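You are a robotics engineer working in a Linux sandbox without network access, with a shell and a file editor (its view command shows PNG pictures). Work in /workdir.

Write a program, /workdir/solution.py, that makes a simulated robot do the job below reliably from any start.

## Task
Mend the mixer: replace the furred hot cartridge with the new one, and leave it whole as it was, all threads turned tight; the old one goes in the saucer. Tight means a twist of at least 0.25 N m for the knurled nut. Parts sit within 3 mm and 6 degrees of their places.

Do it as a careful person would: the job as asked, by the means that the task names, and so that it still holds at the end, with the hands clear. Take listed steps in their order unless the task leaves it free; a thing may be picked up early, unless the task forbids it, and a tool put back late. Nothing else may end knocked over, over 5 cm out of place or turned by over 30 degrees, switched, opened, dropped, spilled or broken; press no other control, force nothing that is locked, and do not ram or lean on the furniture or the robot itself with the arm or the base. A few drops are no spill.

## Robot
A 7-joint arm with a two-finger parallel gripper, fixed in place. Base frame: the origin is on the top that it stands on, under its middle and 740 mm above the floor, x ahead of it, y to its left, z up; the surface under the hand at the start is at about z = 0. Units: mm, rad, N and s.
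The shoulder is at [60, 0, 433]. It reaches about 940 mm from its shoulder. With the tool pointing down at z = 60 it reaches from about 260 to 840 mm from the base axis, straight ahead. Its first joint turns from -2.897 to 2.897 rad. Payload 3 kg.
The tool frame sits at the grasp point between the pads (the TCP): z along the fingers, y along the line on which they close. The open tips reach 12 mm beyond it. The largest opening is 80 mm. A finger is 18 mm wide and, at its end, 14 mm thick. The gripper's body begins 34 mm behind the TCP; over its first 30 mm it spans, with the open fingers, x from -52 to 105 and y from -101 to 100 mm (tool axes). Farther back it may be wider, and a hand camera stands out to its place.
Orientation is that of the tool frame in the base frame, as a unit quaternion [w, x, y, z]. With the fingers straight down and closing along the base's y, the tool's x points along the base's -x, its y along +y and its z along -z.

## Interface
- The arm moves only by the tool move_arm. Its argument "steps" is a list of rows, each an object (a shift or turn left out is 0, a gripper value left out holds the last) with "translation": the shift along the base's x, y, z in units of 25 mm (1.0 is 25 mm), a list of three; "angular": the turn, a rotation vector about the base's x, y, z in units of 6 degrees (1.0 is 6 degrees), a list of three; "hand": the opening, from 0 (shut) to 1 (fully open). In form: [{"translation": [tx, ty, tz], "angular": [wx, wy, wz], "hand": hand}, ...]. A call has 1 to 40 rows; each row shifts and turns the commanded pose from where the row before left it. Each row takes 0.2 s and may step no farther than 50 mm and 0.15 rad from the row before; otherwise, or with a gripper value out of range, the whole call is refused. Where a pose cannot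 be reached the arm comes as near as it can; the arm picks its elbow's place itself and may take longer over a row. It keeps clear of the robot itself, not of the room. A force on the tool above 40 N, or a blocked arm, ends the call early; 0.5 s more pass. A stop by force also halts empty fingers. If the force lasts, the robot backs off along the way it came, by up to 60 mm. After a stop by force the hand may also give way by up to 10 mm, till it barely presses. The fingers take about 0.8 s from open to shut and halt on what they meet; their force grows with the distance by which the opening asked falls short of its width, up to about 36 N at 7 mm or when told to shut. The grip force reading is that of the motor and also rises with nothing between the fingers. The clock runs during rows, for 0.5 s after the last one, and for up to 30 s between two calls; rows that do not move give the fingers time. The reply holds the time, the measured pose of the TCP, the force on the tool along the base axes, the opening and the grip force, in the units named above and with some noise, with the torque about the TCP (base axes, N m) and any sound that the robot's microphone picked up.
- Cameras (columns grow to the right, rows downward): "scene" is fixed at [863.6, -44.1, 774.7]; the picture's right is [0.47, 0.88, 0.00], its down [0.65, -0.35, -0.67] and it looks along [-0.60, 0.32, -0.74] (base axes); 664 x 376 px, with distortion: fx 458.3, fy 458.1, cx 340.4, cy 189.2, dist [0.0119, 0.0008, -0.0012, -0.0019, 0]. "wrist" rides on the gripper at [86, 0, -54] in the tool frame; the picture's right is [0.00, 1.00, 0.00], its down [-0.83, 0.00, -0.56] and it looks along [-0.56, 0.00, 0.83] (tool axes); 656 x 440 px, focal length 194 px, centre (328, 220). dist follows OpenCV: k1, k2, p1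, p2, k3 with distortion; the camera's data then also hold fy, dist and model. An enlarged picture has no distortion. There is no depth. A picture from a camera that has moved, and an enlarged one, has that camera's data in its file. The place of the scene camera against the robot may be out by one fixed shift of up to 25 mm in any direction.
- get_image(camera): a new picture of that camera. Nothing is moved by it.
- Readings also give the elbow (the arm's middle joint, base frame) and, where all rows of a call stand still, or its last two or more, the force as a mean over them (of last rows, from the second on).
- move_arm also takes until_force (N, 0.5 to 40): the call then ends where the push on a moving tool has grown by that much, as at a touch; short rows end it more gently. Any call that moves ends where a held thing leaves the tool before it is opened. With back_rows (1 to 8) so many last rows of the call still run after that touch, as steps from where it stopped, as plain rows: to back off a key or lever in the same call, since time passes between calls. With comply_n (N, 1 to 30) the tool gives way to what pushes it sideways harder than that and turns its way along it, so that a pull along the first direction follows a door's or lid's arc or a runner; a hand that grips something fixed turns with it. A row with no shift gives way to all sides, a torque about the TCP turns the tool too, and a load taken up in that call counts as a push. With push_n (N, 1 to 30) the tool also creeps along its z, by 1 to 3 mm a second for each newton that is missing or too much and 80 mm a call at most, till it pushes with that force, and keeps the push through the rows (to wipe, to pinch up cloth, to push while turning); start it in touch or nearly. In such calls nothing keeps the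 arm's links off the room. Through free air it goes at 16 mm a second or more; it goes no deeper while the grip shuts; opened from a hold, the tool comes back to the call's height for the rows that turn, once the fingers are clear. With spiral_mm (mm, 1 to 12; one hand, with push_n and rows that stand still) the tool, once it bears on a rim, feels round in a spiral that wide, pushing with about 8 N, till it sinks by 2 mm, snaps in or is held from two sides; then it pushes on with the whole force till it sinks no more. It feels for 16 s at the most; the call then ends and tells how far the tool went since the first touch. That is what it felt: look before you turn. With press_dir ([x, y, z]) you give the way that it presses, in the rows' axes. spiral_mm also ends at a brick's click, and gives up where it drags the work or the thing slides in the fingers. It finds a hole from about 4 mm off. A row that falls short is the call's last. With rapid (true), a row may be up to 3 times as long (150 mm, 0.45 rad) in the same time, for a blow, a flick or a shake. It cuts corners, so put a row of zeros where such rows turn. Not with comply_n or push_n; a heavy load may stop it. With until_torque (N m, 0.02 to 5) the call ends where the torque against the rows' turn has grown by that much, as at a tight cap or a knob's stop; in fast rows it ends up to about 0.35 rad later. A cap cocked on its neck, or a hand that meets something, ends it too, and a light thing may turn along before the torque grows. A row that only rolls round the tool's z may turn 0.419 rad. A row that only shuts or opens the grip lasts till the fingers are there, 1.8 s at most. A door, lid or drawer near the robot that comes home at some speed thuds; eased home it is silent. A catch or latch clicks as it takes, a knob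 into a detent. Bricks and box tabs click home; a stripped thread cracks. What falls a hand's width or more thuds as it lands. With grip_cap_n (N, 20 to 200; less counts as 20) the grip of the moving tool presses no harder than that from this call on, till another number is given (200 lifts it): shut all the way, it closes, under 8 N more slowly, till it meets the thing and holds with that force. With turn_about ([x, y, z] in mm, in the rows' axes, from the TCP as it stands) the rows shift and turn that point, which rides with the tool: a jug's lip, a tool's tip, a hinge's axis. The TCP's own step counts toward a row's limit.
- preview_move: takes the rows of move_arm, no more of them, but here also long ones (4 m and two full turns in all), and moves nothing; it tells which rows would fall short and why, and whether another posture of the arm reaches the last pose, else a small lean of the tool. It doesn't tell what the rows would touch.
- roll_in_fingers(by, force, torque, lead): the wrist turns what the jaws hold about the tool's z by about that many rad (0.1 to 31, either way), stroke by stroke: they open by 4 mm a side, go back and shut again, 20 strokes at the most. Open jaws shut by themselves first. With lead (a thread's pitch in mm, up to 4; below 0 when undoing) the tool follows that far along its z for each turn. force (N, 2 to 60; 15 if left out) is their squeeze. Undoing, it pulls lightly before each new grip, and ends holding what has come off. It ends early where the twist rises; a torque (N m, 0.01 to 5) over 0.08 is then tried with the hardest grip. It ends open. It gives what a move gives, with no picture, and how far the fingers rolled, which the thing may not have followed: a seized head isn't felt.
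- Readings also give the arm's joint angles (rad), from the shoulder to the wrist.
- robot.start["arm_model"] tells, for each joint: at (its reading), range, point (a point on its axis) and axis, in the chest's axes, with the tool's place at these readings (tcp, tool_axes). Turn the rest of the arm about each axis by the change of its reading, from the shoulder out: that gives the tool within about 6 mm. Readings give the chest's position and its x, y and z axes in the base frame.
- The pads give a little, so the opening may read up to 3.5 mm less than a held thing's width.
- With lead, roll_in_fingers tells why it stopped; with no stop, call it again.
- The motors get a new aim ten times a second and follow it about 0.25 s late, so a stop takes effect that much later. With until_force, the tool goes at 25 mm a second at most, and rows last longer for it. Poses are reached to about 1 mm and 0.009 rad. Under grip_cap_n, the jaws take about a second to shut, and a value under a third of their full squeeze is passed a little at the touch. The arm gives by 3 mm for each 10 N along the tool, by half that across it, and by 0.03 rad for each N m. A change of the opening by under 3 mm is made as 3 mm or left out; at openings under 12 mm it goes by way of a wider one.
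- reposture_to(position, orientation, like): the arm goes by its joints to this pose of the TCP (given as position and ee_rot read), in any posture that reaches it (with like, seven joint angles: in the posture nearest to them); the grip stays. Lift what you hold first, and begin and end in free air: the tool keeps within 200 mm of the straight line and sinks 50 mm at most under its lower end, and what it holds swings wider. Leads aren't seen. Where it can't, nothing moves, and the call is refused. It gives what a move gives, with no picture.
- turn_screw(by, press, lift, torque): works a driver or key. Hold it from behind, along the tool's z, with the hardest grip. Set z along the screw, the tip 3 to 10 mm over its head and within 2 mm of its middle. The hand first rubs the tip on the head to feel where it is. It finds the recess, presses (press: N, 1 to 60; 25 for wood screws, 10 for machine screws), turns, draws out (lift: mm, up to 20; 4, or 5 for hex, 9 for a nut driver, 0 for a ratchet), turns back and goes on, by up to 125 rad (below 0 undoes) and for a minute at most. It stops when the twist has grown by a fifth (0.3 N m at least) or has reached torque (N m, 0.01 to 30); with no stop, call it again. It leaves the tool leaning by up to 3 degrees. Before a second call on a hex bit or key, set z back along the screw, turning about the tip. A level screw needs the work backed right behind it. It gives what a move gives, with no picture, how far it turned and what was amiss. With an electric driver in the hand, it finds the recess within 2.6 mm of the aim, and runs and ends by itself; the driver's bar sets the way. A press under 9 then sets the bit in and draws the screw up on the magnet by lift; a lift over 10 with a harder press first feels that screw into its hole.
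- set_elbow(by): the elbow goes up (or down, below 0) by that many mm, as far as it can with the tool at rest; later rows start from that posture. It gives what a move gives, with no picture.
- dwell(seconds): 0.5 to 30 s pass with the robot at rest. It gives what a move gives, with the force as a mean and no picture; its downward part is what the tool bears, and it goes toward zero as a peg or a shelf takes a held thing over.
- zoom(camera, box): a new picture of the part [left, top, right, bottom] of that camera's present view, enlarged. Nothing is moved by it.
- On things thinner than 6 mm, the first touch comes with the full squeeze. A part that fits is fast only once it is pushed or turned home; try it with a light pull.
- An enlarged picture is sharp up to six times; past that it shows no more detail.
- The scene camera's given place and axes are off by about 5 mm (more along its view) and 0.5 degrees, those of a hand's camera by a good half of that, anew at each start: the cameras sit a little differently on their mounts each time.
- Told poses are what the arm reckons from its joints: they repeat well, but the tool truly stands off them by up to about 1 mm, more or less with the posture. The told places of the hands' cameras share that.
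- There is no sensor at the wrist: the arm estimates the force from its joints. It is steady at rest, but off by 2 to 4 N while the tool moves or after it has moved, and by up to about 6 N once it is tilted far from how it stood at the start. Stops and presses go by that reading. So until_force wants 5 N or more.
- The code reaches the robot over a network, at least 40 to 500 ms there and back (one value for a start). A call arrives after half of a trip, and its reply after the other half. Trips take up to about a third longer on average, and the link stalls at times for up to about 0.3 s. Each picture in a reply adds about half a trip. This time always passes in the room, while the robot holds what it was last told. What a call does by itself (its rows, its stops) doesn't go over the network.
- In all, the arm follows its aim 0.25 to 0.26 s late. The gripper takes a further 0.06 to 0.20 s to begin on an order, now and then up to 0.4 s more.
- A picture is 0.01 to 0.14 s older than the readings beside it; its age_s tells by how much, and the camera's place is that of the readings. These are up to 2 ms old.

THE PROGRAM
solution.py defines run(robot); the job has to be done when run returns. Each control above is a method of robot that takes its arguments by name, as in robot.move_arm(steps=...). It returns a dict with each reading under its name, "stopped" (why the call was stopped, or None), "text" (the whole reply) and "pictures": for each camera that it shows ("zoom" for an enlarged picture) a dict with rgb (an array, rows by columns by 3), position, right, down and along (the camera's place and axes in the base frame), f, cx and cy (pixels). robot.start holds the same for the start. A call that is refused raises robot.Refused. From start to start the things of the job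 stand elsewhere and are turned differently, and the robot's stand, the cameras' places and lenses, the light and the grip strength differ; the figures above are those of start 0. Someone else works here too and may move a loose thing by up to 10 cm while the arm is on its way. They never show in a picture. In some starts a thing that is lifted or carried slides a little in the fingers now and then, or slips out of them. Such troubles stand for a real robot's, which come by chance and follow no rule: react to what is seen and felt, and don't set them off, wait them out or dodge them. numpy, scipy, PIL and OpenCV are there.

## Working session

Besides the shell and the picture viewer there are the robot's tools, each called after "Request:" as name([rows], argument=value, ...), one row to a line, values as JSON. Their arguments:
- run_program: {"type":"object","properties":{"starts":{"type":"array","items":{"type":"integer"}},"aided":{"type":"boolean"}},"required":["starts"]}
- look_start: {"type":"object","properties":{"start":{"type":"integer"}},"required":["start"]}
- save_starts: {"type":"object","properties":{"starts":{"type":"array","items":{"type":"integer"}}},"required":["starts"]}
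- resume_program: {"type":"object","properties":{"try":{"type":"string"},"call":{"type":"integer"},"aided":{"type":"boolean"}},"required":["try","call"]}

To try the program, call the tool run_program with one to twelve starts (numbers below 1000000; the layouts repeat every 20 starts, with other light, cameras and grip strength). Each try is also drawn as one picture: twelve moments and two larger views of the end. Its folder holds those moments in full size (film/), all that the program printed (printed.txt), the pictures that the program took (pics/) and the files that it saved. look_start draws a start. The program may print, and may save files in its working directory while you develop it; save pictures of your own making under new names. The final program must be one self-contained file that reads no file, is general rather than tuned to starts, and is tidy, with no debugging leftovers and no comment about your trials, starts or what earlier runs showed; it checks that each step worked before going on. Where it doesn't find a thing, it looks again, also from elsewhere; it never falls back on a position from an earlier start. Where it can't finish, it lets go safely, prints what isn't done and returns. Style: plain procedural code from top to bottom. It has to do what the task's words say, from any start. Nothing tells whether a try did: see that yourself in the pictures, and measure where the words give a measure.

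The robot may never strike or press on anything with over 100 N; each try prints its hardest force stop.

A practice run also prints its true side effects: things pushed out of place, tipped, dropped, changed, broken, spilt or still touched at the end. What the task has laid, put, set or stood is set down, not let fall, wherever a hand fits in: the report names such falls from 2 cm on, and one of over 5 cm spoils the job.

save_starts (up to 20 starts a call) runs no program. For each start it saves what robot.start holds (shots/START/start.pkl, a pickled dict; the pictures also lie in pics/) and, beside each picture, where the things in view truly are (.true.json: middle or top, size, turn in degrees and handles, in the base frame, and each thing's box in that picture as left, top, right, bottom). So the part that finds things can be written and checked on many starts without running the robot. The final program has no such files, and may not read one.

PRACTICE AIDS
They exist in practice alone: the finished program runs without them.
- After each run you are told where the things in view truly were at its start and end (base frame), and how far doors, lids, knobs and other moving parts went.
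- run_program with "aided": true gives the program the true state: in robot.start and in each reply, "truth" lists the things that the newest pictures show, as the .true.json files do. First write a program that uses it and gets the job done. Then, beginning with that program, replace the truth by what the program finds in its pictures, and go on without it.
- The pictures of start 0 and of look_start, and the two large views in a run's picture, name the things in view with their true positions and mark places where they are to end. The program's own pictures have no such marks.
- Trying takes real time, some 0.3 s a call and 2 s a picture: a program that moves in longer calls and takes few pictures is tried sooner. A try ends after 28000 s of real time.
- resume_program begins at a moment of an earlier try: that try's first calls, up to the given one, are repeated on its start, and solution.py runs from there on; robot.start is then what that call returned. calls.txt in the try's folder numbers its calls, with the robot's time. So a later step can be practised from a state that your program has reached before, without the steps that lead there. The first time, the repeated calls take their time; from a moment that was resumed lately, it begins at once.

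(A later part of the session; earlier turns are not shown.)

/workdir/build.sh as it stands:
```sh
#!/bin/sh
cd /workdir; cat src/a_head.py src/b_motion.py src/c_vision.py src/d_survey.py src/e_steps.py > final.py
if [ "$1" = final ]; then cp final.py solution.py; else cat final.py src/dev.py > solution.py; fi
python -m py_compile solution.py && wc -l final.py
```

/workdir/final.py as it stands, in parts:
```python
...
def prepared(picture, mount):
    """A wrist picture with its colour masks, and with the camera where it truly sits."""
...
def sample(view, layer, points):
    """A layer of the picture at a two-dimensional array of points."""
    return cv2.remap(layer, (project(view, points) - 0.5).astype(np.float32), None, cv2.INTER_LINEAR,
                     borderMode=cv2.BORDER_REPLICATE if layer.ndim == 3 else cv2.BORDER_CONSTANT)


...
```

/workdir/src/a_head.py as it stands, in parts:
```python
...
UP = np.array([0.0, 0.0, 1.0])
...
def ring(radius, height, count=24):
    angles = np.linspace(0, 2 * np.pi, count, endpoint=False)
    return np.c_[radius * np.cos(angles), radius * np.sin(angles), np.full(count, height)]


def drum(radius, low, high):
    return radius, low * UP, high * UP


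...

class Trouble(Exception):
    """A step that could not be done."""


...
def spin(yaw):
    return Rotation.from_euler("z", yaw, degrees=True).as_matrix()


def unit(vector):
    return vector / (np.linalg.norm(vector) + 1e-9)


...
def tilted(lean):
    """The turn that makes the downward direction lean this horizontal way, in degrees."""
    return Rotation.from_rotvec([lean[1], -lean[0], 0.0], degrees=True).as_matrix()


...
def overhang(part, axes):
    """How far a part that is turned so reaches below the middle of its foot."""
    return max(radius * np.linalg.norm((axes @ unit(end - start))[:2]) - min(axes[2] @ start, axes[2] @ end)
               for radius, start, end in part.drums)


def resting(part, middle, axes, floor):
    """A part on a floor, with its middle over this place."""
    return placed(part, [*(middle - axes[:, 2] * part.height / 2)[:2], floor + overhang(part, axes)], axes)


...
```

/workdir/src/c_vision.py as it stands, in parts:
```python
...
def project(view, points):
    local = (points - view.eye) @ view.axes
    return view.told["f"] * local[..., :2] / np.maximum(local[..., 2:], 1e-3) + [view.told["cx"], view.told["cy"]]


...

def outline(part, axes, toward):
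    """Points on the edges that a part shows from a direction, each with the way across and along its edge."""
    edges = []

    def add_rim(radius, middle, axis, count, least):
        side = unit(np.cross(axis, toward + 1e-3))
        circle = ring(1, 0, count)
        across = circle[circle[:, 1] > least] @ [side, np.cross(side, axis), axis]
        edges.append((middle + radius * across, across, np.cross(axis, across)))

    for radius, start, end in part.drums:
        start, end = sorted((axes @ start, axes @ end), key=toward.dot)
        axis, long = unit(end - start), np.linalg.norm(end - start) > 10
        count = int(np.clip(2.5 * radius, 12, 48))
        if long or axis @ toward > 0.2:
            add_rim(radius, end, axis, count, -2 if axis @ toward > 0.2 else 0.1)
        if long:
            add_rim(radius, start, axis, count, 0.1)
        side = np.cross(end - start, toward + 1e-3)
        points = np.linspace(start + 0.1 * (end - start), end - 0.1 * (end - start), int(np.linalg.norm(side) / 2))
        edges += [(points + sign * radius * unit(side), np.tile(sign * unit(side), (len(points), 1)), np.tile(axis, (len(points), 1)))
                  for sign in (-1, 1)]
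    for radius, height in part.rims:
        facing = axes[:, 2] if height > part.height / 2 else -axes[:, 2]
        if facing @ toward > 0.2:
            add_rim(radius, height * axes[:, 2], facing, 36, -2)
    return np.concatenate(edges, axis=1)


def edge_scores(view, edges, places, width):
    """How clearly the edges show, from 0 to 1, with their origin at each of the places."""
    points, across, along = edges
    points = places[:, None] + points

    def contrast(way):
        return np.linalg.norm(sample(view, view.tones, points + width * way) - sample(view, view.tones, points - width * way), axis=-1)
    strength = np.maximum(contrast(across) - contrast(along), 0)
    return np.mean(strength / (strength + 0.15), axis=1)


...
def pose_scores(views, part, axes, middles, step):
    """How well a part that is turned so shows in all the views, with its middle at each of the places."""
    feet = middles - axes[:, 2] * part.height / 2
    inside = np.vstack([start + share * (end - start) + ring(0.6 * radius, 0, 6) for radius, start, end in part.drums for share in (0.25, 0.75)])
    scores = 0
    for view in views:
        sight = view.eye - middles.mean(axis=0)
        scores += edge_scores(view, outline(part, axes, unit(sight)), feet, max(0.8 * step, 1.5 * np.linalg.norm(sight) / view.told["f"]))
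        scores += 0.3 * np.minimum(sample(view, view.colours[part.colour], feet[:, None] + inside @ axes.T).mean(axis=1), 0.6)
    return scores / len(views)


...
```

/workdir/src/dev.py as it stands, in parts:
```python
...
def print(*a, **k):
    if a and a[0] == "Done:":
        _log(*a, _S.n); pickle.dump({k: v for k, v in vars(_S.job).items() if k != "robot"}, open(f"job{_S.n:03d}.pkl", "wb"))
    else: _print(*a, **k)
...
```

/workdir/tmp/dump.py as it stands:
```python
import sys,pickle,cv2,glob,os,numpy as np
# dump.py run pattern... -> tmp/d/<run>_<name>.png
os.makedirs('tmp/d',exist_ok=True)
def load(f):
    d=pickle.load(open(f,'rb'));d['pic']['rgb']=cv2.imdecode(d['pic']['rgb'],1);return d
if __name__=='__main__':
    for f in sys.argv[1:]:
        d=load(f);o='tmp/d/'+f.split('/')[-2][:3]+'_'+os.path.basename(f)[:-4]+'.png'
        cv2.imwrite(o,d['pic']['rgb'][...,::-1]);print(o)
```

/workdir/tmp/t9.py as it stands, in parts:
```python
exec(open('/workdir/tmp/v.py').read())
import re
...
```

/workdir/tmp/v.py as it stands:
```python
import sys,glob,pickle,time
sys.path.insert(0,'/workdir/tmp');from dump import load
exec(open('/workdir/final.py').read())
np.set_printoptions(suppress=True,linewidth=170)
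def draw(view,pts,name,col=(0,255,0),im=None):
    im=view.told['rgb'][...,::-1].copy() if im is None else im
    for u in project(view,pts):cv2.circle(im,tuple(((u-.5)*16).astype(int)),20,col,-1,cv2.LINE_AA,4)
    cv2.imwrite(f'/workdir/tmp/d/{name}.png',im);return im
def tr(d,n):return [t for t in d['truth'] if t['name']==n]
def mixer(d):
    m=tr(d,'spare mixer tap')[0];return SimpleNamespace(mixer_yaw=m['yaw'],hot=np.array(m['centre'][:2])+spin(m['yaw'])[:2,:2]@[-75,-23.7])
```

Request:
resume_program(try="runs/029_start29", call=180, aided=true)

```text
start 29: the program ran to its end; ended at 1976 s after 585 calls; force stops 0; side effects: none; picture: runs/031_start29/film.png
truly, at the start (base frame, mm): spare mixer tap middle [404.0, 139.0, 124.0], turned -38.0 degrees; new cartridge middle [144.0, 251.0, 34.0], turned 5.0 degrees; chrome shroud middle [330.0, 166.0, 79.0], turned -38.0 degrees; cross head middle [330.0, 166.0, 112.0], turned -38.0 degrees; chrome shroud middle [448.0, 74.0, 79.0], turned -38.0 degrees; cross head middle [448.0, 74.0, 112.0], turned -38.0 degrees; hot index button middle [330.0, 166.0, 129.0], turned -38.0 degrees; cold index button middle [448.0, 74.0, 129.0], turned -38.0 degrees; mixer scrap top [708.0, 293.0, 5.0], turned -17.0 degrees; mixer tap leaflet middle [278.0, 543.0, 133.0], turned -5.0 degrees; blue parts tray middle [92.0, 267.0, 5.0], turned 5.0 degrees
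truly, at the end (base frame, mm): spare mixer tap middle [405.0, 140.0, 124.0], turned -39.0 degrees; new cartridge middle [144.0, 335.0, 34.0], turned -39.0 degrees; chrome shroud middle [627.0, 156.0, 21.0], turned 28.0 degrees; cross head middle [690.0, 47.0, 12.0], turned -85.0 degrees; chrome shroud middle [448.0, 74.0, 79.0], turned -39.0 degrees; cross head middle [448.0, 74.0, 112.0], turned -39.0 degrees; knurled nut middle [593.0, -14.0, 12.0], turned 44.0 degrees; hot index button middle [427.0, -88.0, 7.0], turned 155.0 degrees; cold index button middle [449.0, 74.0, 129.0], turned -39.0 degrees; furred hot cartridge middle [711.0, 298.0, 35.0], turned 24.0 degrees; mixer scrap top [708.0, 293.0, 5.0], turned -17.0 degrees; blue parts tray middle [92.0, 267.0, 5.0], turned 5.0 degrees; mixer tap leaflet middle [278.0, 543.0, 133.0], turned -5.0 degrees
 [0. 0. 1.] tilt 0 true [690.0, 15.0, 12.0] 22.0 0
tipped knurled nut 42 mid [565.  -39.3  21.1] axis [ 0.99 -0.14  0.03] tilt 88 true [565.0, -39.0, 21.0] -98.0 90
tipped knurled nut 72 mid [590.8 -12.9  11.7] axis [-0.    0.01 -1.  ] tilt 180 true [590.0, -13.0, 12.0] -77.0 180
righted knurled nut 102 mid [564.4 -43.3  20.5] axis [-1.    0.08  0.02] tilt 89 true [564.0, -43.0, 20.0] 85.0 90
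righted knurled nut 132 mid [593.3 -14.   12.3] axis [0. 0. 1.] tilt 0 true [593.0, -14.0, 12.0] 44.0 0
start shroud 144 mid [691.5 136.6  21. ] axis [ 0.   -0.02  1.  ] tilt 1 true [691.0, 137.0, 21.0] 12.0 0
tipped shroud 174 mid [393.3 -66.6  25.1] axis [ 0.74 -0.68  0.02] tilt 89 true [393.0, -67.0, 25.0] -132.0 90
tipped shroud 203 mid [390.9 -64.2  23.5] axis [-0.74  0.67 -0.02] tilt 91 true [393.0, -67.0, 25.0] -132.0 90
righted shroud 232 mid [393.4 -66.8  25.4] axis [ 0.74 -0.67  0.02] tilt 89 true [393.0, -67.0, 25.0] -132.0 90
righted shroud 262 mid [627.4 155.3  21. ] axis [0. 0. 1.] tilt 0 true [627.0, 156.0, 21.0] 28.0 0
start cross head 274 mid [317.8 346.1  14.7] axis [-0.02 -0.04  1.  ] tilt 2 true [317.0, 346.0, 12.0] 53.0 0
tipped cross head 294 mid [317.  345.5  14.5] axis [0.04 0.05 1.  ] tilt 4 true [317.0, 346.0, 12.0] 53.0 0
tipped cross head 324 mid [357.8 -45.6  12.9] axis [-0.02  0.03  1.  ] tilt 2 true [357.0, -45.0, 12.0] -35.0 0
righted cross head 358 mid [690.9  47.   12.7] axis [ 0.02 -0.01  1.  ] tilt 1 true [690.0, 47.0, 12.0] -85.0 0
start index button 370 mid [407.2 301.3   6.5] axis [-0.01  0.   -1.  ] tilt 180 true [407.0, 302.0, 7.0] 51.0 0
tipped index button 390 mid [407.5 301.3   9.8] axis [-0.07 -0.05  1.  ] tilt 5 true [407.0, 302.0, 7.0] 51.0 0
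tipped index button 412 mid [409.  298.5   7.1] axis [ 0.03  0.03 -1.  ] tilt 178 true [409.0, 299.0, 7.0] 48.0 0
righted index button 441 mid [582.8  78.5   8.3] axis [-0.2   0.16  0.97] tilt 15 true [582.0, 79.0, 10.0] -176.0 90
righted index button 471 mid [375.4 311.8   9.8] axis [ 1.   -0.   -0.01] tilt 91 true [374.0, 312.0, 10.0] -90.0 90
righted index button 501 mid [427.7 -87.9   5.6] axis [ 0.03 -0.   -1.  ] tilt 178 true [427.0, -88.0, 7.0] 155.0 180
start new cartridge 513 mid [144.5 251.5  35.8] axis [0. 0. 1.] tilt 0 true [144.0, 251.0, 34.0] 5.0 0
tipped new cartridge 549 mid [ 476.9 -100.3   13.2] axis [0.95 0.32 0.01] tilt 90 true [476.0, -101.0, 12.0] 108.0 90
righted new cartridge 585 mid [144.7 335.1  35.3] axis [0. 0. 1.] tilt 0 true [144.0, 335.0, 34.0] -39.0 0
```

```bash
cd /workdir && grep -v "^    #" runs/031_start29/log.txt | grep -v SEARCH | sed -E 's/ +/ /g; s/\. / /g' | cut -c1-200; grep -n "take_askew" runs/031_start29/log.txt | grep -i "stopped\|reach\|heard" | cut -c1-250; grep "heard" runs/031_start29/log.txt | cut -c1-250
```

```text
344 suspects knurled nut [[691.0, 15.0, 12.0]]
363 pose 0.93 mid [690.9 14.5 12 ] axis [0 0 1.] knurled nut [690.9 14.5 0 ] yaw -0 up 1.0 true [690.0, 15.0, 12.0] yaw 22.0 tilt 0
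363 grips knurled nut [690.9 14.5 24 ] yaw -180 up -1.0 true [690.0, 15.0, 12.0] yaw 22.0 tilt 0 79 [(120, [-14.0, 24.0], [707.0, -13.0, 72.0], [60.0, 25.0]), (135, [-20.0, 20.0], [714.0, -8.0, 72.0],
395 spot knurled nut [571 -43 0.] 0
419 RIGHTED knurled nut [571 -43 25.]
422 suspects knurled nut [[568.0, -39.0, 10.0]]
441 pose 0.66 mid [565 -39.3 21.1] axis [ 0.99 -0.14 0.03] knurled nut [553.1 -37.6 20.7] yaw 172 up 0.0 true [565.0, -39.0, 21.0] yaw -98.0 tilt 90
441 grips knurled nut [576.8 -40.9 21.5] yaw -8 up -0.0 true [565.0, -39.0, 21.0] yaw -98.0 tilt 90 40 [(-8, [-0.0, -0.0], [565.0, -39.0, 83.0], [58.0, 23.0]), (-8, [0.0, 0.0], [565.0, -40.0, 83.0], [
464 spot knurled nut [586 -13 0.] 0
486 RIGHTED knurled nut [586 -13 21.]
489 suspects knurled nut [[591.0, -13.0, 10.0]]
508 pose 0.78 mid [590.8 -12.9 11.7] axis [-0 0.01 -1 ] knurled nut [590.8 -13 23.7] yaw -0 up -1.0 true [590.0, -13.0, 12.0] yaw -77.0 tilt 180
508 grips knurled nut [590.8 -13 23.7] yaw -0 up -1.0 true [590.0, -13.0, 12.0] yaw -77.0 tilt 180 68 [(150, [-24.0, 14.0], [618.0, -29.0, 72.0], [60.0, 25.0]), (165, [-27.0, 8.0], [622.0, -21.0, 72.0
541 spot knurled nut [571 -43 0.] 0
565 RIGHTED knurled nut [571 -44 25.]
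569 suspects knurled nut [[565.0, -44.0, 20.0]]
588 pose 0.66 mid [564.4 -43.3 20.5] axis [-1 0.08 0.02] knurled nut [576.3 -44.3 20.3] yaw -4 up 0.0 true [564.0, -43.0, 20.0] yaw 85.0 tilt 90
588 grips knurled nut [576.3 -44.3 20.3] yaw -4 up 0.0 true [564.0, -43.0, 20.0] yaw 85.0 tilt 90 30 [(-4, [-0.0, -0.0], [564.0, -43.0, 82.0], [56.0, 22.0]), (-5, [0.0, 0.0], [564.0, -44.0, 82.0], [56
612 spot knurled nut [586 -13 0.] 0
632 RIGHTED knurled nut [585 -14 23.]
635 suspects knurled nut [[595.0, -14.0, 12.0]]
654 pose 0.92 mid [593.3 -14 12.3] axis [0 0 1.] knurled nut [593.3 -14 0.3] yaw -0 up 1.0 true [593.0, -14.0, 12.0] yaw 44.0 tilt 0
664 suspects shroud [[692.0, 136.0, 21.0], [732.0, 304.0, 30.0], [761.0, 335.0, 25.0]]
686 pose 0.77 mid [691.5 136.6 21 ] axis [ 0 -0.02 1 ] shroud [691.5 137 0 ] yaw -0 up 1.0 true [691.0, 137.0, 21.0] yaw 12.0 tilt 0
686 grips shroud [691.5 136.3 42 ] yaw -180 up -1.0 true [691.0, 137.0, 21.0] yaw 12.0 tilt 0 86 [(105, [-7.0, 27.0], [702.0, 95.0, 102.0], [60.0, 26.0]), (120, [-14.0, 24.0], [713.0, 99.0, 102.0], [6
717 spot shroud [391 -73 0.] -30
741 RIGHTED shroud [391 -73 26.]
745 suspects shroud [[393.0, -65.0, 17.0], [426.0, 48.0, 60.0]]
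766 pose 0.56 mid [393.3 -66.6 25.1] axis [ 0.74 -0.68 0.02] shroud [377.9 -52.4 24.8] yaw 137 up 0.0 true [393.0, -67.0, 25.0] yaw -132.0 tilt 90
766 grips shroud [408.8 -80.8 25.4] yaw -43 up -0.0 true [393.0, -67.0, 25.0] yaw -132.0 tilt 90 50 [(-43, [21.0, -19.0], [351.0, -28.0, 133.0], [58.0, 24.0]), (-43, [21.0, -19.0], [351.0, -28.0, 133.
791 RIGHTED shroud [393 -67 25.]
794 suspects shroud [[460.0, 82.0, 52.0], [393.0, -65.0, 17.0], [426.0, 48.0, 60.0]]
816 pose 0.55 mid [447.7 74.4 57.3] axis [-0.03 0.14 -0.99] shroud [448.2 71.5 78.1] yaw -0 up -1.0 true [393.0, -67.0, 25.0] yaw -132.0 tilt 90
841 pose 0.55 mid [390.9 -64.2 23.5] axis [-0.74 0.67 -0.02] shroud [406.5 -78.2 23.9] yaw -42 up -0.0 true [393.0, -67.0, 25.0] yaw -132.0 tilt 90
841 grips shroud [406.5 -78.2 23.9] yaw -42 up -0.0 true [393.0, -67.0, 25.0] yaw -132.0 tilt 90 50 [(-42, [11.0, -9.0], [368.0, -45.0, 142.0], [62.0, 28.0]), (-42, [11.0, -9.0], [369.0, -45.0, 142.0]
869 RIGHTED shroud [391 -64 23.]
872 suspects shroud [[460.0, 82.0, 52.0], [393.0, -65.0, 17.0], [426.0, 48.0, 60.0], [336.0, 121.0, 56.0]]
894 pose 0.54 mid [445.8 74.9 58.5] axis [ 0 -0.07 1 ] shroud [445.8 76.5 37.6] yaw -0 up 1.0 true [393.0, -67.0, 25.0] yaw -132.0 tilt 90
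920 pose 0.55 mid [393.4 -66.8 25.4] axis [ 0.74 -0.67 0.02] shroud [377.9 -52.6 25.1] yaw 138 up 0.0 true [393.0, -67.0, 25.0] yaw -132.0 tilt 90
920 grips shroud [377.9 -52.6 25.1] yaw 138 up 0.0 true [393.0, -67.0, 25.0] yaw -132.0 tilt 90 50 [(138, [-21.0, 18.0], [421.0, -91.0, 93.0], [58.0, 23.0]), (138, [-21.0, 19.0], [420.0, -91.0, 93.0],
954 spot shroud [631 152 0.] -60
979 RIGHTED shroud [631 152 24.]
984 suspects shroud [[628.0, 156.0, 21.0], [737.0, 308.0, 30.0]]
1004 pose 0.76 mid [627.4 155.3 21 ] axis [0 0 1.] shroud [627.4 155.3 0 ] yaw -0 up 1.0 true [627.0, 156.0, 21.0] yaw 28.0 tilt 0
1017 suspects cross head [[317.0, 346.0, 12.0], [351.0, 176.0, 62.0]]
1054 pose 0.65 mid [317.8 346.1 14.7] axis [-0.02 -0.04 1 ] cross head [318 346.6 2.7] yaw 53 up 1.0 true [317.0, 346.0, 12.0] yaw 53.0 tilt 0
1054 grips cross head [317.6 345.6 26.7] yaw -127 up -1.0 true [317.0, 346.0, 12.0] yaw 53.0 tilt 0 9 [(143, [-21.0, 19.0], [340.0, 326.0, 73.0], [62.0, 29.0]), (53, [16.0, 23.0], [301.0, 322.0, 73.0]
1098 RIGHTED cross head [318 346 15.]
1104 suspects cross head [[317.0, 346.0, 12.0], [352.0, 175.0, 62.0]]
1141 pose 0.64 mid [317 345.5 14.5] axis [0.04 0.05 1 ] cross head [316.5 345 2.5] yaw 54 up 1.0 true [317.0, 346.0, 12.0] yaw 53.0 tilt 0
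1141 grips cross head [317.5 346 26.5] yaw -126 up -1.0 true [317.0, 346.0, 12.0] yaw 53.0 tilt 0 6 [(54, [16.0, 23.0], [301.0, 322.0, 72.0], [58.0, 29.0]), (54, [8.0, 12.0], [309.0, 333.0, 77.0], [64
1188 spot cross head [391 -73 0.] -30
1215 RIGHTED cross head [391 -73 31.]
1219 suspects cross head [[359.0, -47.0, 12.0], [459.0, 86.0, 62.0], [652.0, 181.0, 18.0], [422.0, 34.0, 53.0]]
1255 pose 0.59 mid [357.8 -45.6 12.9] axis [-0.02 0.03 1 ] cross head [358 -45.9 0.9] yaw 54 up 1.0 true [357.0, -45.0, 12.0] yaw -35.0 tilt 0
1255 grips cross head [358 -45.9 0.9] yaw 54 up 1.0 true [357.0, -45.0, 12.0] yaw -35.0 tilt 0 8 [(54, [1.0, -1.0], [356.0, -44.0, 78.0], [0.0, 17.0]), (-36, [-1.0, -1.0], [359.0, -44.0, 138.0], [2.0,
1299 spot cross head [316 332 0.] 0
1310 spot cross head [691 47 0.] 0
1330 RIGHTED cross head [692 46 18.]
1333 suspects cross head [[691.0, 47.0, 12.0], [854.0, 308.0, 18.0]]
1369 pose 0.59 mid [690.9 47 12.7] axis [ 0.02 -0.01 1 ] cross head [690.7 47.1 0.7] yaw 5 up 1.0 true [690.0, 47.0, 12.0] yaw -85.0 tilt 0
1397 suspects index button [[408.0, 301.0, 6.0], [402.0, 501.0, 6.0], [668.0, 272.0, 9.0]]
1416 pose 0.86 mid [407.2 301.3 6.5] axis [-0.01 0 -1 ] index button [407.3 301.3 13 ] yaw -0 up -1.0 true [407.0, 302.0, 7.0] yaw 51.0 tilt 0
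1416 grips index button [407.2 301.3 0 ] yaw -180 up 1.0 true [407.0, 302.0, 7.0] yaw 51.0 tilt 0 33 [(60, [-0.0, 0.0], [407.0, 301.0, 62.0], [0.0, 17.0]), (75, [-0.0, 0.0], [408.0, 301.0, 62.0], [0.0
1435 RIGHTED index button [407 301 7.]
1440 suspects index button [[407.0, 301.0, 6.0], [399.0, 497.0, 9.0], [667.0, 271.0, 9.0]]
1458 pose 0.85 mid [407.5 301.3 9.8] axis [-0.07 -0.05 1 ] index button [408 301.6 3.3] yaw 0 up 1.0 true [407.0, 302.0, 7.0] yaw 51.0 tilt 0
1458 grips index button [407.1 301 16.3] yaw -180 up -1.0 true [407.0, 302.0, 7.0] yaw 51.0 tilt 0 27 [(225, [-9.0, -11.0], [417.0, 312.0, 66.0], [54.0, 18.0]), (-61, [11.0, -10.0], [396.0, 311.0, 66.
1488 RIGHTED index button [408 301 10.]
1496 suspects index button [[409.0, 298.0, 6.0], [400.0, 497.0, 9.0], [668.0, 272.0, 9.0]]
1514 pose 0.86 mid [409 298.5 7.1] axis [ 0.03 0.03 -1 ] index button [408.8 298.3 13.6] yaw 0 up -1.0 true [409.0, 299.0, 7.0] yaw 48.0 tilt 0
1514 grips index button [408.8 298.3 13.6] yaw 0 up -1.0 true [409.0, 299.0, 7.0] yaw 48.0 tilt 0 28 [(225, [-10.0, -10.0], [419.0, 308.0, 64.0], [54.0, 18.0]), (-60, [9.0, -11.0], [400.0, 310.0, 64.0
1542 spot index button [436 -88 0.] 0
1560 RIGHTED index button [598 187 107.]
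1566 suspects index button [[583.0, 80.0, 4.0]]
1584 pose 0.61 mid [582.8 78.5 8.3] axis [-0.2 0.16 0.97] index button [584.1 77.5 2 ] yaw -2 up 1.0 true [582.0, 79.0, 10.0] yaw -176.0 tilt 90
1584 grips index button [584.1 77.5 2 ] yaw -2 up 1.0 true [582.0, 79.0, 10.0] yaw -176.0 tilt 90 6 [(-44, [-9.0, 11.0], [600.0, 57.0, 119.0], [18.0, 17.0]), (136, [-9.0, 11.0], [600.0, 57.0, 119.0], 
1608 spot index button [376 317 0.] 0
1631 RIGHTED index button [376 317 17.]
1634 suspects index button [[377.0, 312.0, 6.0], [405.0, 498.0, 9.0], [673.0, 247.0, 14.0]]
1653 pose 0.65 mid [375.4 311.8 9.8] axis [ 1 -0 -0.01] index button [368.9 311.8 9.9] yaw 180 up -0.0 true [374.0, 312.0, 10.0] yaw -90.0 tilt 90
1653 grips index button [368.9 311.8 9.9] yaw 180 up -0.0 true [374.0, 312.0, 10.0] yaw -90.0 tilt 90 40 [(180, [-28.0, -0.0], [506.0, 313.0, 256.0], [52.0, 17.0]), (180, [-28.0, -0.0], [506.0, 313.0,
1696 spot index button [436 -88 0.] 0
1724 RIGHTED index button [435 -89 16.]
1728 suspects index button [[428.0, -88.0, 6.0]]
1746 pose 0.88 mid [427.7 -87.9 5.6] axis [ 0.03 -0 -1 ] index button [427.5 -87.9 12.1] yaw -0 up -1.0 true [427.0, -88.0, 7.0] yaw 155.0 tilt 180
1757 suspects new cartridge [[145.0, 253.0, 34.0], [349.0, 169.0, 47.0], [322.0, 181.0, 65.0]]
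1778 pose 0.86 mid [144.5 251.5 35.8] axis [0 0 1.] new cartridge [144.5 251.5 5.8] yaw -0 up 1.0 true [144.0, 251.0, 34.0] yaw 5.0 tilt 0
1778 grips new cartridge [144.5 251.5 65.8] yaw -180 up -1.0 true [144.0, 251.0, 34.0] yaw 5.0 tilt 0 17 [(240, [-14.0, -24.0], [163.0, 283.0, 120.0], [52.0, 17.0]), (255, [-7.0, -27.0], [154.0, 286.0
1811 spot new cartridge [556 332 0.] -60
1837 spot new cartridge [511 -88 0.] 30
1860 RIGHTED new cartridge [511 -88 15.]
1864 suspects new cartridge [[458.0, -106.0, 30.0], [483.0, -99.0, 12.0]]
1883 pose 0.72 mid [ 476.9 -100.3 13.2] axis [0.95 0.32 0.01] new cartridge [ 448.5 -109.9 13 ] yaw -161 up 0.0 true [476.0, -101.0, 12.0] yaw 108.0 tilt 90
1883 grips new cartridge [ 448.5 -109.9 13 ] yaw -161 up 0.0 true [476.0, -101.0, 12.0] yaw 108.0 tilt 90 25 [(19, [-27.0, -9.0], [542.0, -79.0, 111.0], [-44.0, 52.0]), (19, [-27.0, -9.0], [542.0, -79
1911 spot new cartridge [391 317 0.] 120
1930 spot new cartridge [136 332 4.] 120
1951 RIGHTED new cartridge [136 332 57.]
1957 suspects new cartridge [[146.0, 336.0, 34.0]]
1976 pose 0.83 mid [144.7 335.1 35.3] axis [0 0 1.] new cartridge [144.7 335.1 5.3] yaw -0 up 1.0 true [144.0, 335.0, 34.0] yaw -39.0 tilt 0
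143:    #179 784 take_askew move p[364.8, -40.6, 96.2] o71.4 F[-2.0, 1.7, -1.6] Tz-0.1 q[1.6, 1.1, -0.8, 2.7, 2.5, 0.4, -0.7] ['stopped in row 6: the arm was blocked (forearm on something outside); ']
162:    #208 861 take_askew move p[388.4, -62.4, 41.3] o71.4 F[-1.7, 0.2, 0.2] Tz0.12 q[0.1, 0.7, -0.2, 2.8, 0.1, -0.6, 0.7] ['out of reach, approached as far as the arm can: row 11 (row 11: joint ']
213:    #279 1094 take_askew move p[339.0, 328.4, 70.3] o80.1 F[0.4, 0.5, 1.7] Tz0.01 q[-0.3, 0.9, 0.7, 2.4, -0.7, 0.3, -1.5] ['stopped in row 2: the arm was blocked; the commanded pose is now the m']
289:    #375 1432 take_askew move p[407.0, 302.9, 54.1] o40.9 F[-0.6, 0.9, 0.2] Tz0.23 q[0.3, 0.7, 0.3, 2.3, -0.9, 0.2, 0.3] ['stopped in row 2: the arm was blocked (hand on something outside); the']
    #424 1551 set_right move p[597.6, 187.0, 107.4] o0.0 F[-0.8, 0.3, -0.9] Tz0.09 q[0.5, 0.7, -0.1, 2.1, 0.2, 0.4, -2.1] ['heard: thud', 'stopped in row 17: the held thing left the tool; the commanded pose is']
```

```bash
cd /workdir && rm tmp/d/*; python tmp/dump.py runs/031_start29/d*_inspect.pkl > /dev/null; ls tmp/d | tr '\n' ' '; cd tmp/d; python - <<'E'
import cv2,glob,numpy as np
fs=sorted(glob.glob('031_d*_inspect.png'))
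ims=[]
for f in fs:
    i=cv2.imread(f);n=int(f[5:8]);h=110 if n<360 or n>505 else 55
    i=cv2.resize(i[220-h:220+h,328-h:328+h],(150,150),interpolation=cv2.INTER_AREA if h>75 else cv2.INTER_CUBIC);cv2.putText(i,f[5:8],(2,12),0,.4,(0,255,255));ims.append(i)
while len(ims)%9:ims.append(ims[0]*0)
cv2.imwrite('../m.png',np.vstack([np.hstack(ims[k:k+9]) for k in range(0,len(ims),9)]))
E
```

```text
031_d006_inspect.png 031_d009_inspect.png 031_d012_inspect.png 031_d036_inspect.png 031_d039_inspect.png 031_d042_inspect.png 031_d066_inspect.png 031_d069_inspect.png 031_d072_inspect.png 031_d096_inspect.png 031_d099_inspect.png 031_d102_inspect.png 031_d126_inspect.png 031_d129_inspect.png 031_d132_inspect.png 031_d138_inspect.png 031_d141_inspect.png 031_d144_inspect.png 031_d168_inspect.png 031_d171_inspect.png 031_d174_inspect.png 031_d188_inspect.png 031_d191_inspect.png 031_d194_inspect.png 031_d197_inspect.png 031_d200_inspect.png 031_d203_inspect.png 031_d217_inspect.png 031_d220_inspect.png 031_d223_inspect.png 031_d226_inspect.png 031_d229_inspect.png 031_d232_inspect.png 031_d256_inspect.png 031_d259_inspect.png 031_d262_inspect.png 031_d268_inspect.png 031_d271_inspect.png 031_d274_inspect.png 031_d288_inspect.png 031_d291_inspect.png 031_d294_inspect.png 031_d318_inspect.png 031_d321_inspect.png 031_d324_inspect.png 031_d352_inspect.png 031_d355_inspect.png 031_d358_inspect.png 031_d364_inspect.png 031_d367_inspect.png 031_d370_inspect.png 031_d384_inspect.png 031_d387_inspect.png 031_d390_inspect.png 031_d406_inspect.png 031_d409_inspect.png 031_d412_inspect.png 031_d435_inspect.png 031_d438_inspect.png 031_d441_inspect.png 031_d465_inspect.png 031_d468_inspect.png 031_d471_inspect.png 031_d495_inspect.png 031_d498_inspect.png 031_d501_inspect.png 031_d507_inspect.png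 031_d510_inspect.png 031_d513_inspect.png 031_d543_inspect.png 031_d546_inspect.png 031_d549_inspect.png 031_d579_inspect.png 031_d582_inspect.png 031_d585_inspect.png 
```

View /workdir/tmp/m.png

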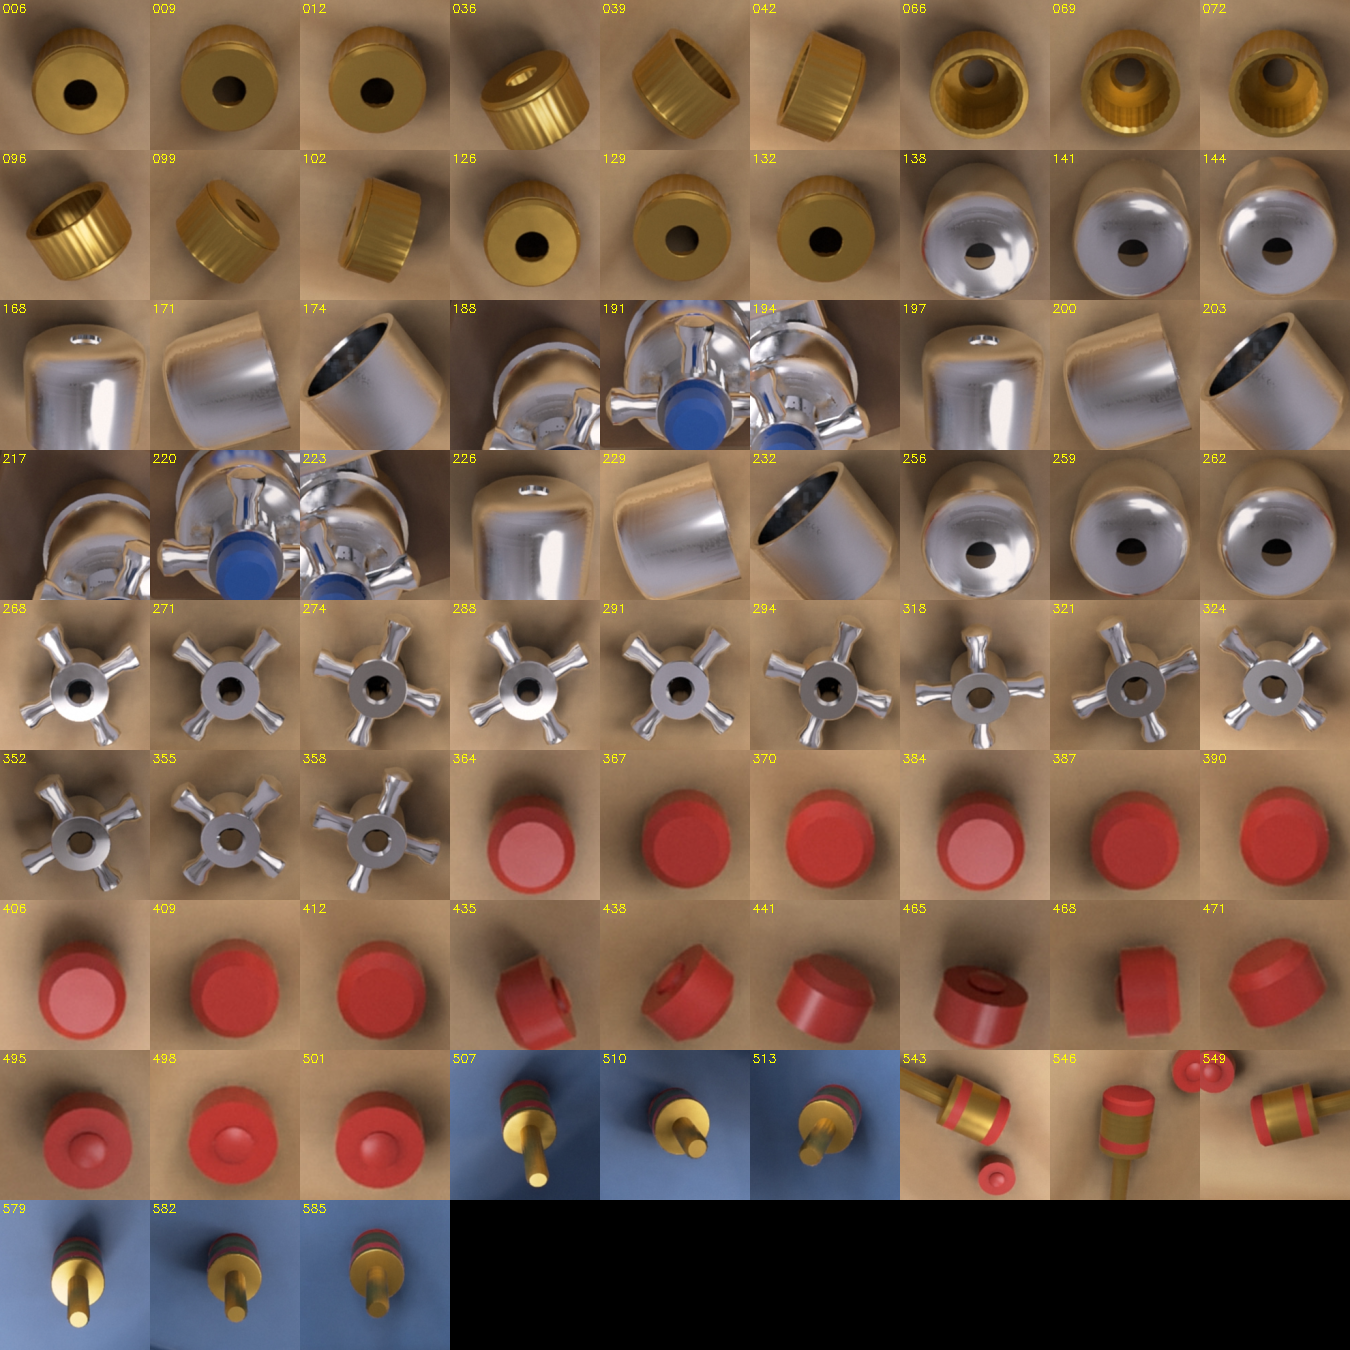

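```bash
cd /workdir && cat > tmp/t10.py <<'E'
exec(open('/workdir/tmp/v.py').read())
# orthographic side-on resample with mm grid: pictures of lying parts
def ortho(f,mid,axis,half,px=14):
    d=load(f);v=prepared(d['pic'],d['mount']);mid=np.array(mid,float);t=unit(v.eye-mid);axis=np.array(axis,float)
    side=unit(np.cross(axis,t));g=np.arange(-half,half,1/px)
    P=mid+g[None,:,None]*side-g[:,None,None]*axis
    im=sample(v,np.ascontiguousarray(d['pic']['rgb'][...,::-1]),P);im=np.clip(im*1.3,0,255).astype(np.uint8)
    for k in range(-int(half)//5*5,int(half),5):
        u=int((k+half)*px);c=(0,255,0) if k else (255,0,0)
        for j in range(-int(half)//5*5,int(half),5): cv2.circle(im,(u,int((j+half)*px)),1,c if j else (255,0,0),-1)
    cv2.putText(im,f"{f[-15:-12]} {axis@t:.2f}",(3,14),0,.5,(0,255,255));return cv2.resize(im,(440,440))
R='/workdir/runs/031_start29/d%03d_inspect.pkl'
rows=[[ortho(R%n,[374,312,9.5],[-1,0,0],15) for n in (465,468,471)],[ortho(R%n,[393.3,-66.7,25],[.74,-.67,0],35) for n in (168,171,174)],[ortho(R%n,[565,-39.3,20.7],[.99,-.14,0],30) for n in (36,39,42)]]
cv2.imwrite('/workdir/tmp/m.png',np.vstack([np.hstack(r) for r in rows]))
E
python tmp/t10.py
```

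```text
(no output)
```

View /workdir/tmp/m.png

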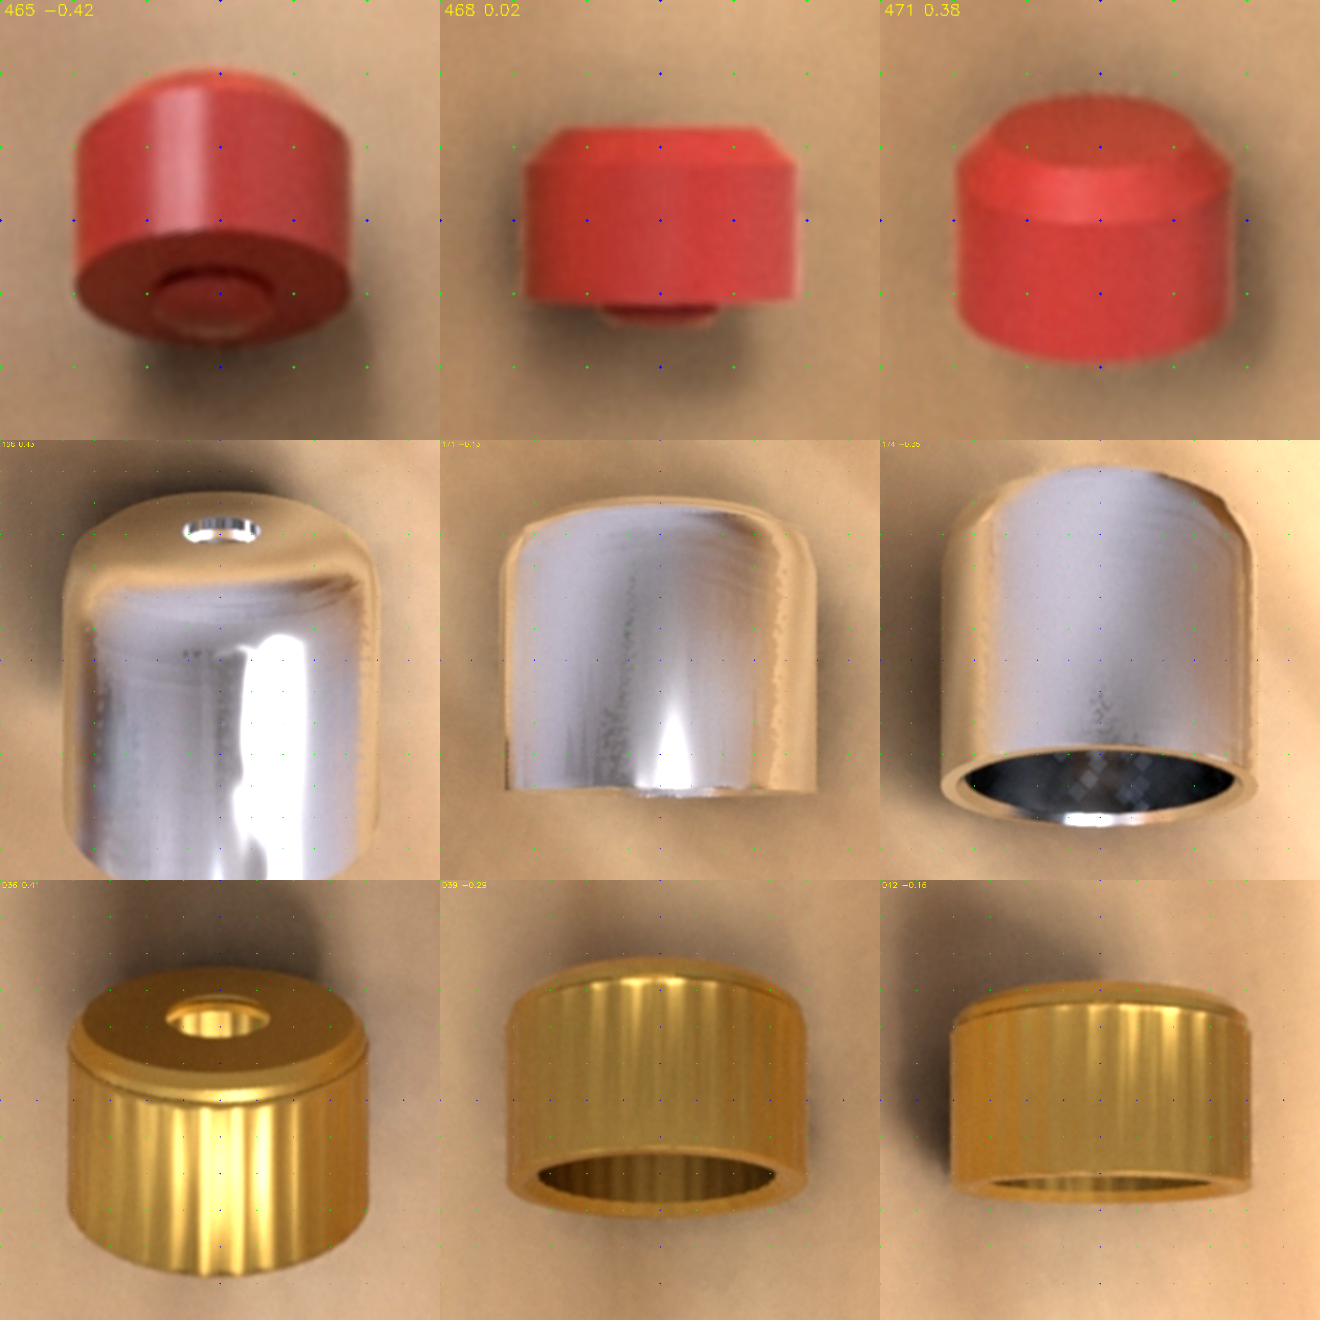

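```bash
cd /workdir && python - <<'E'
p='src/a_head.py';s=open(p).read()
a=s.index('def drum(');b=s.index('class Trouble')
s=s[:a]+'''def lathe(*profile):
    """Points on a convex body, from the radii and heights of its profile."""
    return np.vstack([ring(radius, height, 60) for radius, height in profile])


ARM = [lathe((3.6, 12), (4.2, 20)), lathe((4.2, 20), (6, 25), (6, 28), (5, 29))]
ARMS = [Rotation.from_euler("yz", (90, turn), degrees=True).apply(piece) + 14.8 * UP for piece in ARM for turn in (0, 90, 180, 270)]
ARM_BACKS = np.vstack([ring(distance, 18, 4) for distance in (17, 20, 23, 26)])
CARTRIDGE = dict(radius=12, height=60, seat=62, waist=46, width=9, face=ring(9, 27), rims=[(12, 27, 1), (3.7, 60, 1), (11, 0, -1)],
                 pieces=[lathe((11, 0), (12, 1.5), (12, 27)), lathe((4.4, 27), (4.4, 58.5), (3.7, 60))])

# seat: height of the foot when fitted; grip: TCP above the foot; waist: where it is taken when askew;
# width: between the pads; pieces: the bodies that give the outline; rims: radius, height and facing of
# the circles on its ends; face: points that have its colour when it is upright.
BUTTON = SimpleNamespace(name="index button", radius=9.5, height=13, seat=123, grip=14.8, waist=6, width=19, colour="red",
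                         pieces=[lathe((4.2, 0), (9.4, 1.2), (9.4, 10.7), (6.9, 13))], rims=[(6.9, 13, 1), (4.2, 1, -1)], face=ring(6, 13))
HEAD = SimpleNamespace(name="cross head", radius=29, height=24, seat=100, grip=13.5, waist=14.8, width=58, colour="pale",
                       pieces=[lathe((12.2, 0), (12.2, 24)), *ARMS], rims=[(6.2, 24, 1), (12.2, 24, 1), (6.7, 0, -1), (12.2, 0, -1)],
                       face=np.vstack([ring(9.5, 24, 12), ARM_BACKS]))
SHROUD = SimpleNamespace(name="shroud", radius=25, height=42, seat=58, grip=34, waist=21, width=50, colour="pale",
                         pieces=[lathe((25, 0), (25, 35), (22, 39.5), (10, 42))], rims=[(6, 42, 1), (21.7, 0, -1)], face=ring(13, 42))
NUT = SimpleNamespace(name="knurled nut", radius=20.5, height=24, seat=69, grip=21.5, waist=12, width=41, colour="brass",
                      pieces=[lathe((20.5, 0), (20.5, 21.5), (18.7, 24))], rims=[(6.9, 24, 1), (16.3, 0, -1)], face=ring(14, 24))
OLD = SimpleNamespace(name="old cartridge", grip=54, colour="green", **CARTRIDGE)
NEW = SimpleNamespace(name="new cartridge", grip=56, colour="brass", **CARTRIDGE)
SAUCER = SimpleNamespace(name="saucer", radius=70, height=24, colour="red", pieces=[], rims=[(70, 23, 1)], face=ring(55, 12))


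'''+s[b:]
a=s.index('    return max(radius * np.linalg.norm((axes');b=s.index('def resting(')
s=s[:a]+'''    return -(np.vstack(part.pieces) @ axes[2]).min()


'''+s[b:]
s=s.replace("    return vector / (np.linalg.norm(vector) + 1e-9)","    return vector / (np.linalg.norm(vector, axis=-1, keepdims=True) + 1e-9)")
open(p,'w').write(s)

p='src/c_vision.py';s=open(p).read()
a=s.index('def outline(');b=s.index('def edge_scores(')
s=s[:a]+'''def outline(part, axes, toward):
    """Points on the edges that a part shows from a direction, each with the way across and along its edge."""
    side = unit(np.cross(toward, [0.001, 0.002, 1]))
    plane = np.array([side, np.cross(toward, side)]).T
    bodies = [piece @ axes.T for piece in part.pieces]
    hulls = [body[cv2.convexHull((body @ plane).astype(np.float32), returnPoints=False)[:, 0]] for body in bodies]
    rims = [ring(radius, height, 36) @ axes.T for radius, height, facing in part.rims if facing * axes[:, 2] @ toward > 0.2]
    edges = []
    for index, loop in enumerate(hulls + rims):
        closed = np.vstack([loop, loop[0]])
        lengths = np.r_[0, np.cumsum(np.linalg.norm(np.diff(closed @ plane, axis=0), axis=1))]
        marks = np.arange(0, lengths[-1], max(1.2, part.radius / 12))
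        points, ahead = (np.array([np.interp(marks + step, lengths, values) for values in closed.T]).T for step in (0, 0.1))
        along = unit((ahead - points) @ plane @ plane.T)
        shown = np.ones(len(points), bool)
        for other in hulls if index < len(hulls) else []:
            if other is not loop:
                inward = unit(np.cross(toward, np.roll(other, -1, axis=0) - other))
                shown &= (points @ inward.T - np.sum(other * inward, axis=1)).min(axis=1) < -0.5
        edges.append(np.array([points, np.cross(along, toward), along])[:, shown])
    return np.concatenate(edges, axis=1)


'''+s[b:]
s=s.replace('''    inside = np.vstack([start + share * (end - start) + ring(0.6 * radius, 0, 6) for radius, start, end in part.drums for share in (0.25, 0.75)])''',
'''    inside = np.vstack([0.6 * piece[::10] + 0.4 * piece.mean(axis=0) for piece in part.pieces])''')
open(p,'w').write(s)
E
./build.sh; cat > tmp/t11.py <<'E'
exec(open('/workdir/tmp/v.py').read())
def ov(f,part,mid,axes,half):
    d=load(f);v=prepared(d['pic'],d['mount']);mid=np.array(mid,float);foot=mid-axes[:,2]*part.height/2;t=unit(v.eye-mid)
    u=project(v,mid);h=half*v.told['f']/np.linalg.norm(v.eye-mid);k=220/h
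    im=cv2.warpAffine(np.ascontiguousarray(d['pic']['rgb'][...,::-1]),np.array([[k,0,220-k*(u[0]-.5)],[0,k,220-k*(u[1]-.5)]]),(440,440),flags=cv2.INTER_CUBIC)
    im=np.clip(im*1.25,0,255).astype(np.uint8)
    for p in project(v,foot+outline(part,axes,t)[0]):cv2.circle(im,tuple((((p-u)*k+220)*16).astype(int)),20,(0,255,0),-1,cv2.LINE_AA,4)
    return im
R='/workdir/runs/031_start29/d%03d_inspect.pkl'
if __name__=='__main__':
  f=sorted(glob.glob('/workdir/runs/029_start29/d*_held_depth.pkl'))[1];d=load(f);t=[t for t in tr(d,'cross head')];t=min(t,key=lambda t:np.linalg.norm(t['centre']-d['tcp']));print(t)
  rows=[[ov(R%268,HEAD,[317.4,346.2,12],spin(53),36),ov('/workdir/runs/028_start31/d355_pick.pkl',HEAD,[324,-210,12],spin(-53)@tilted((180,0)),36),ov(f,HEAD,t['centre'],spin(t['yaw']),36)],
  [ov(R%n,NEW,[476.3,-100.6,12],spin(18)@tilted((-90,0)),40) for n in (543,546)]+[ov(R%507,NEW,[144.3,251.3,34],spin(0),36)]]
  cv2.imwrite('/workdir/tmp/m.png',np.vstack([np.hstack(r) for r in rows]))
E
python tmp/t11.py
```

```text
1285 final.py
{'name': 'cross head', 'centre': [317.0, 346.0, 37.0], 'size': [58.0, 58.0, 24.0], 'yaw': 53.0, 'tilt': 0, 'foot_top_z': [25.0, 49.0]}
```

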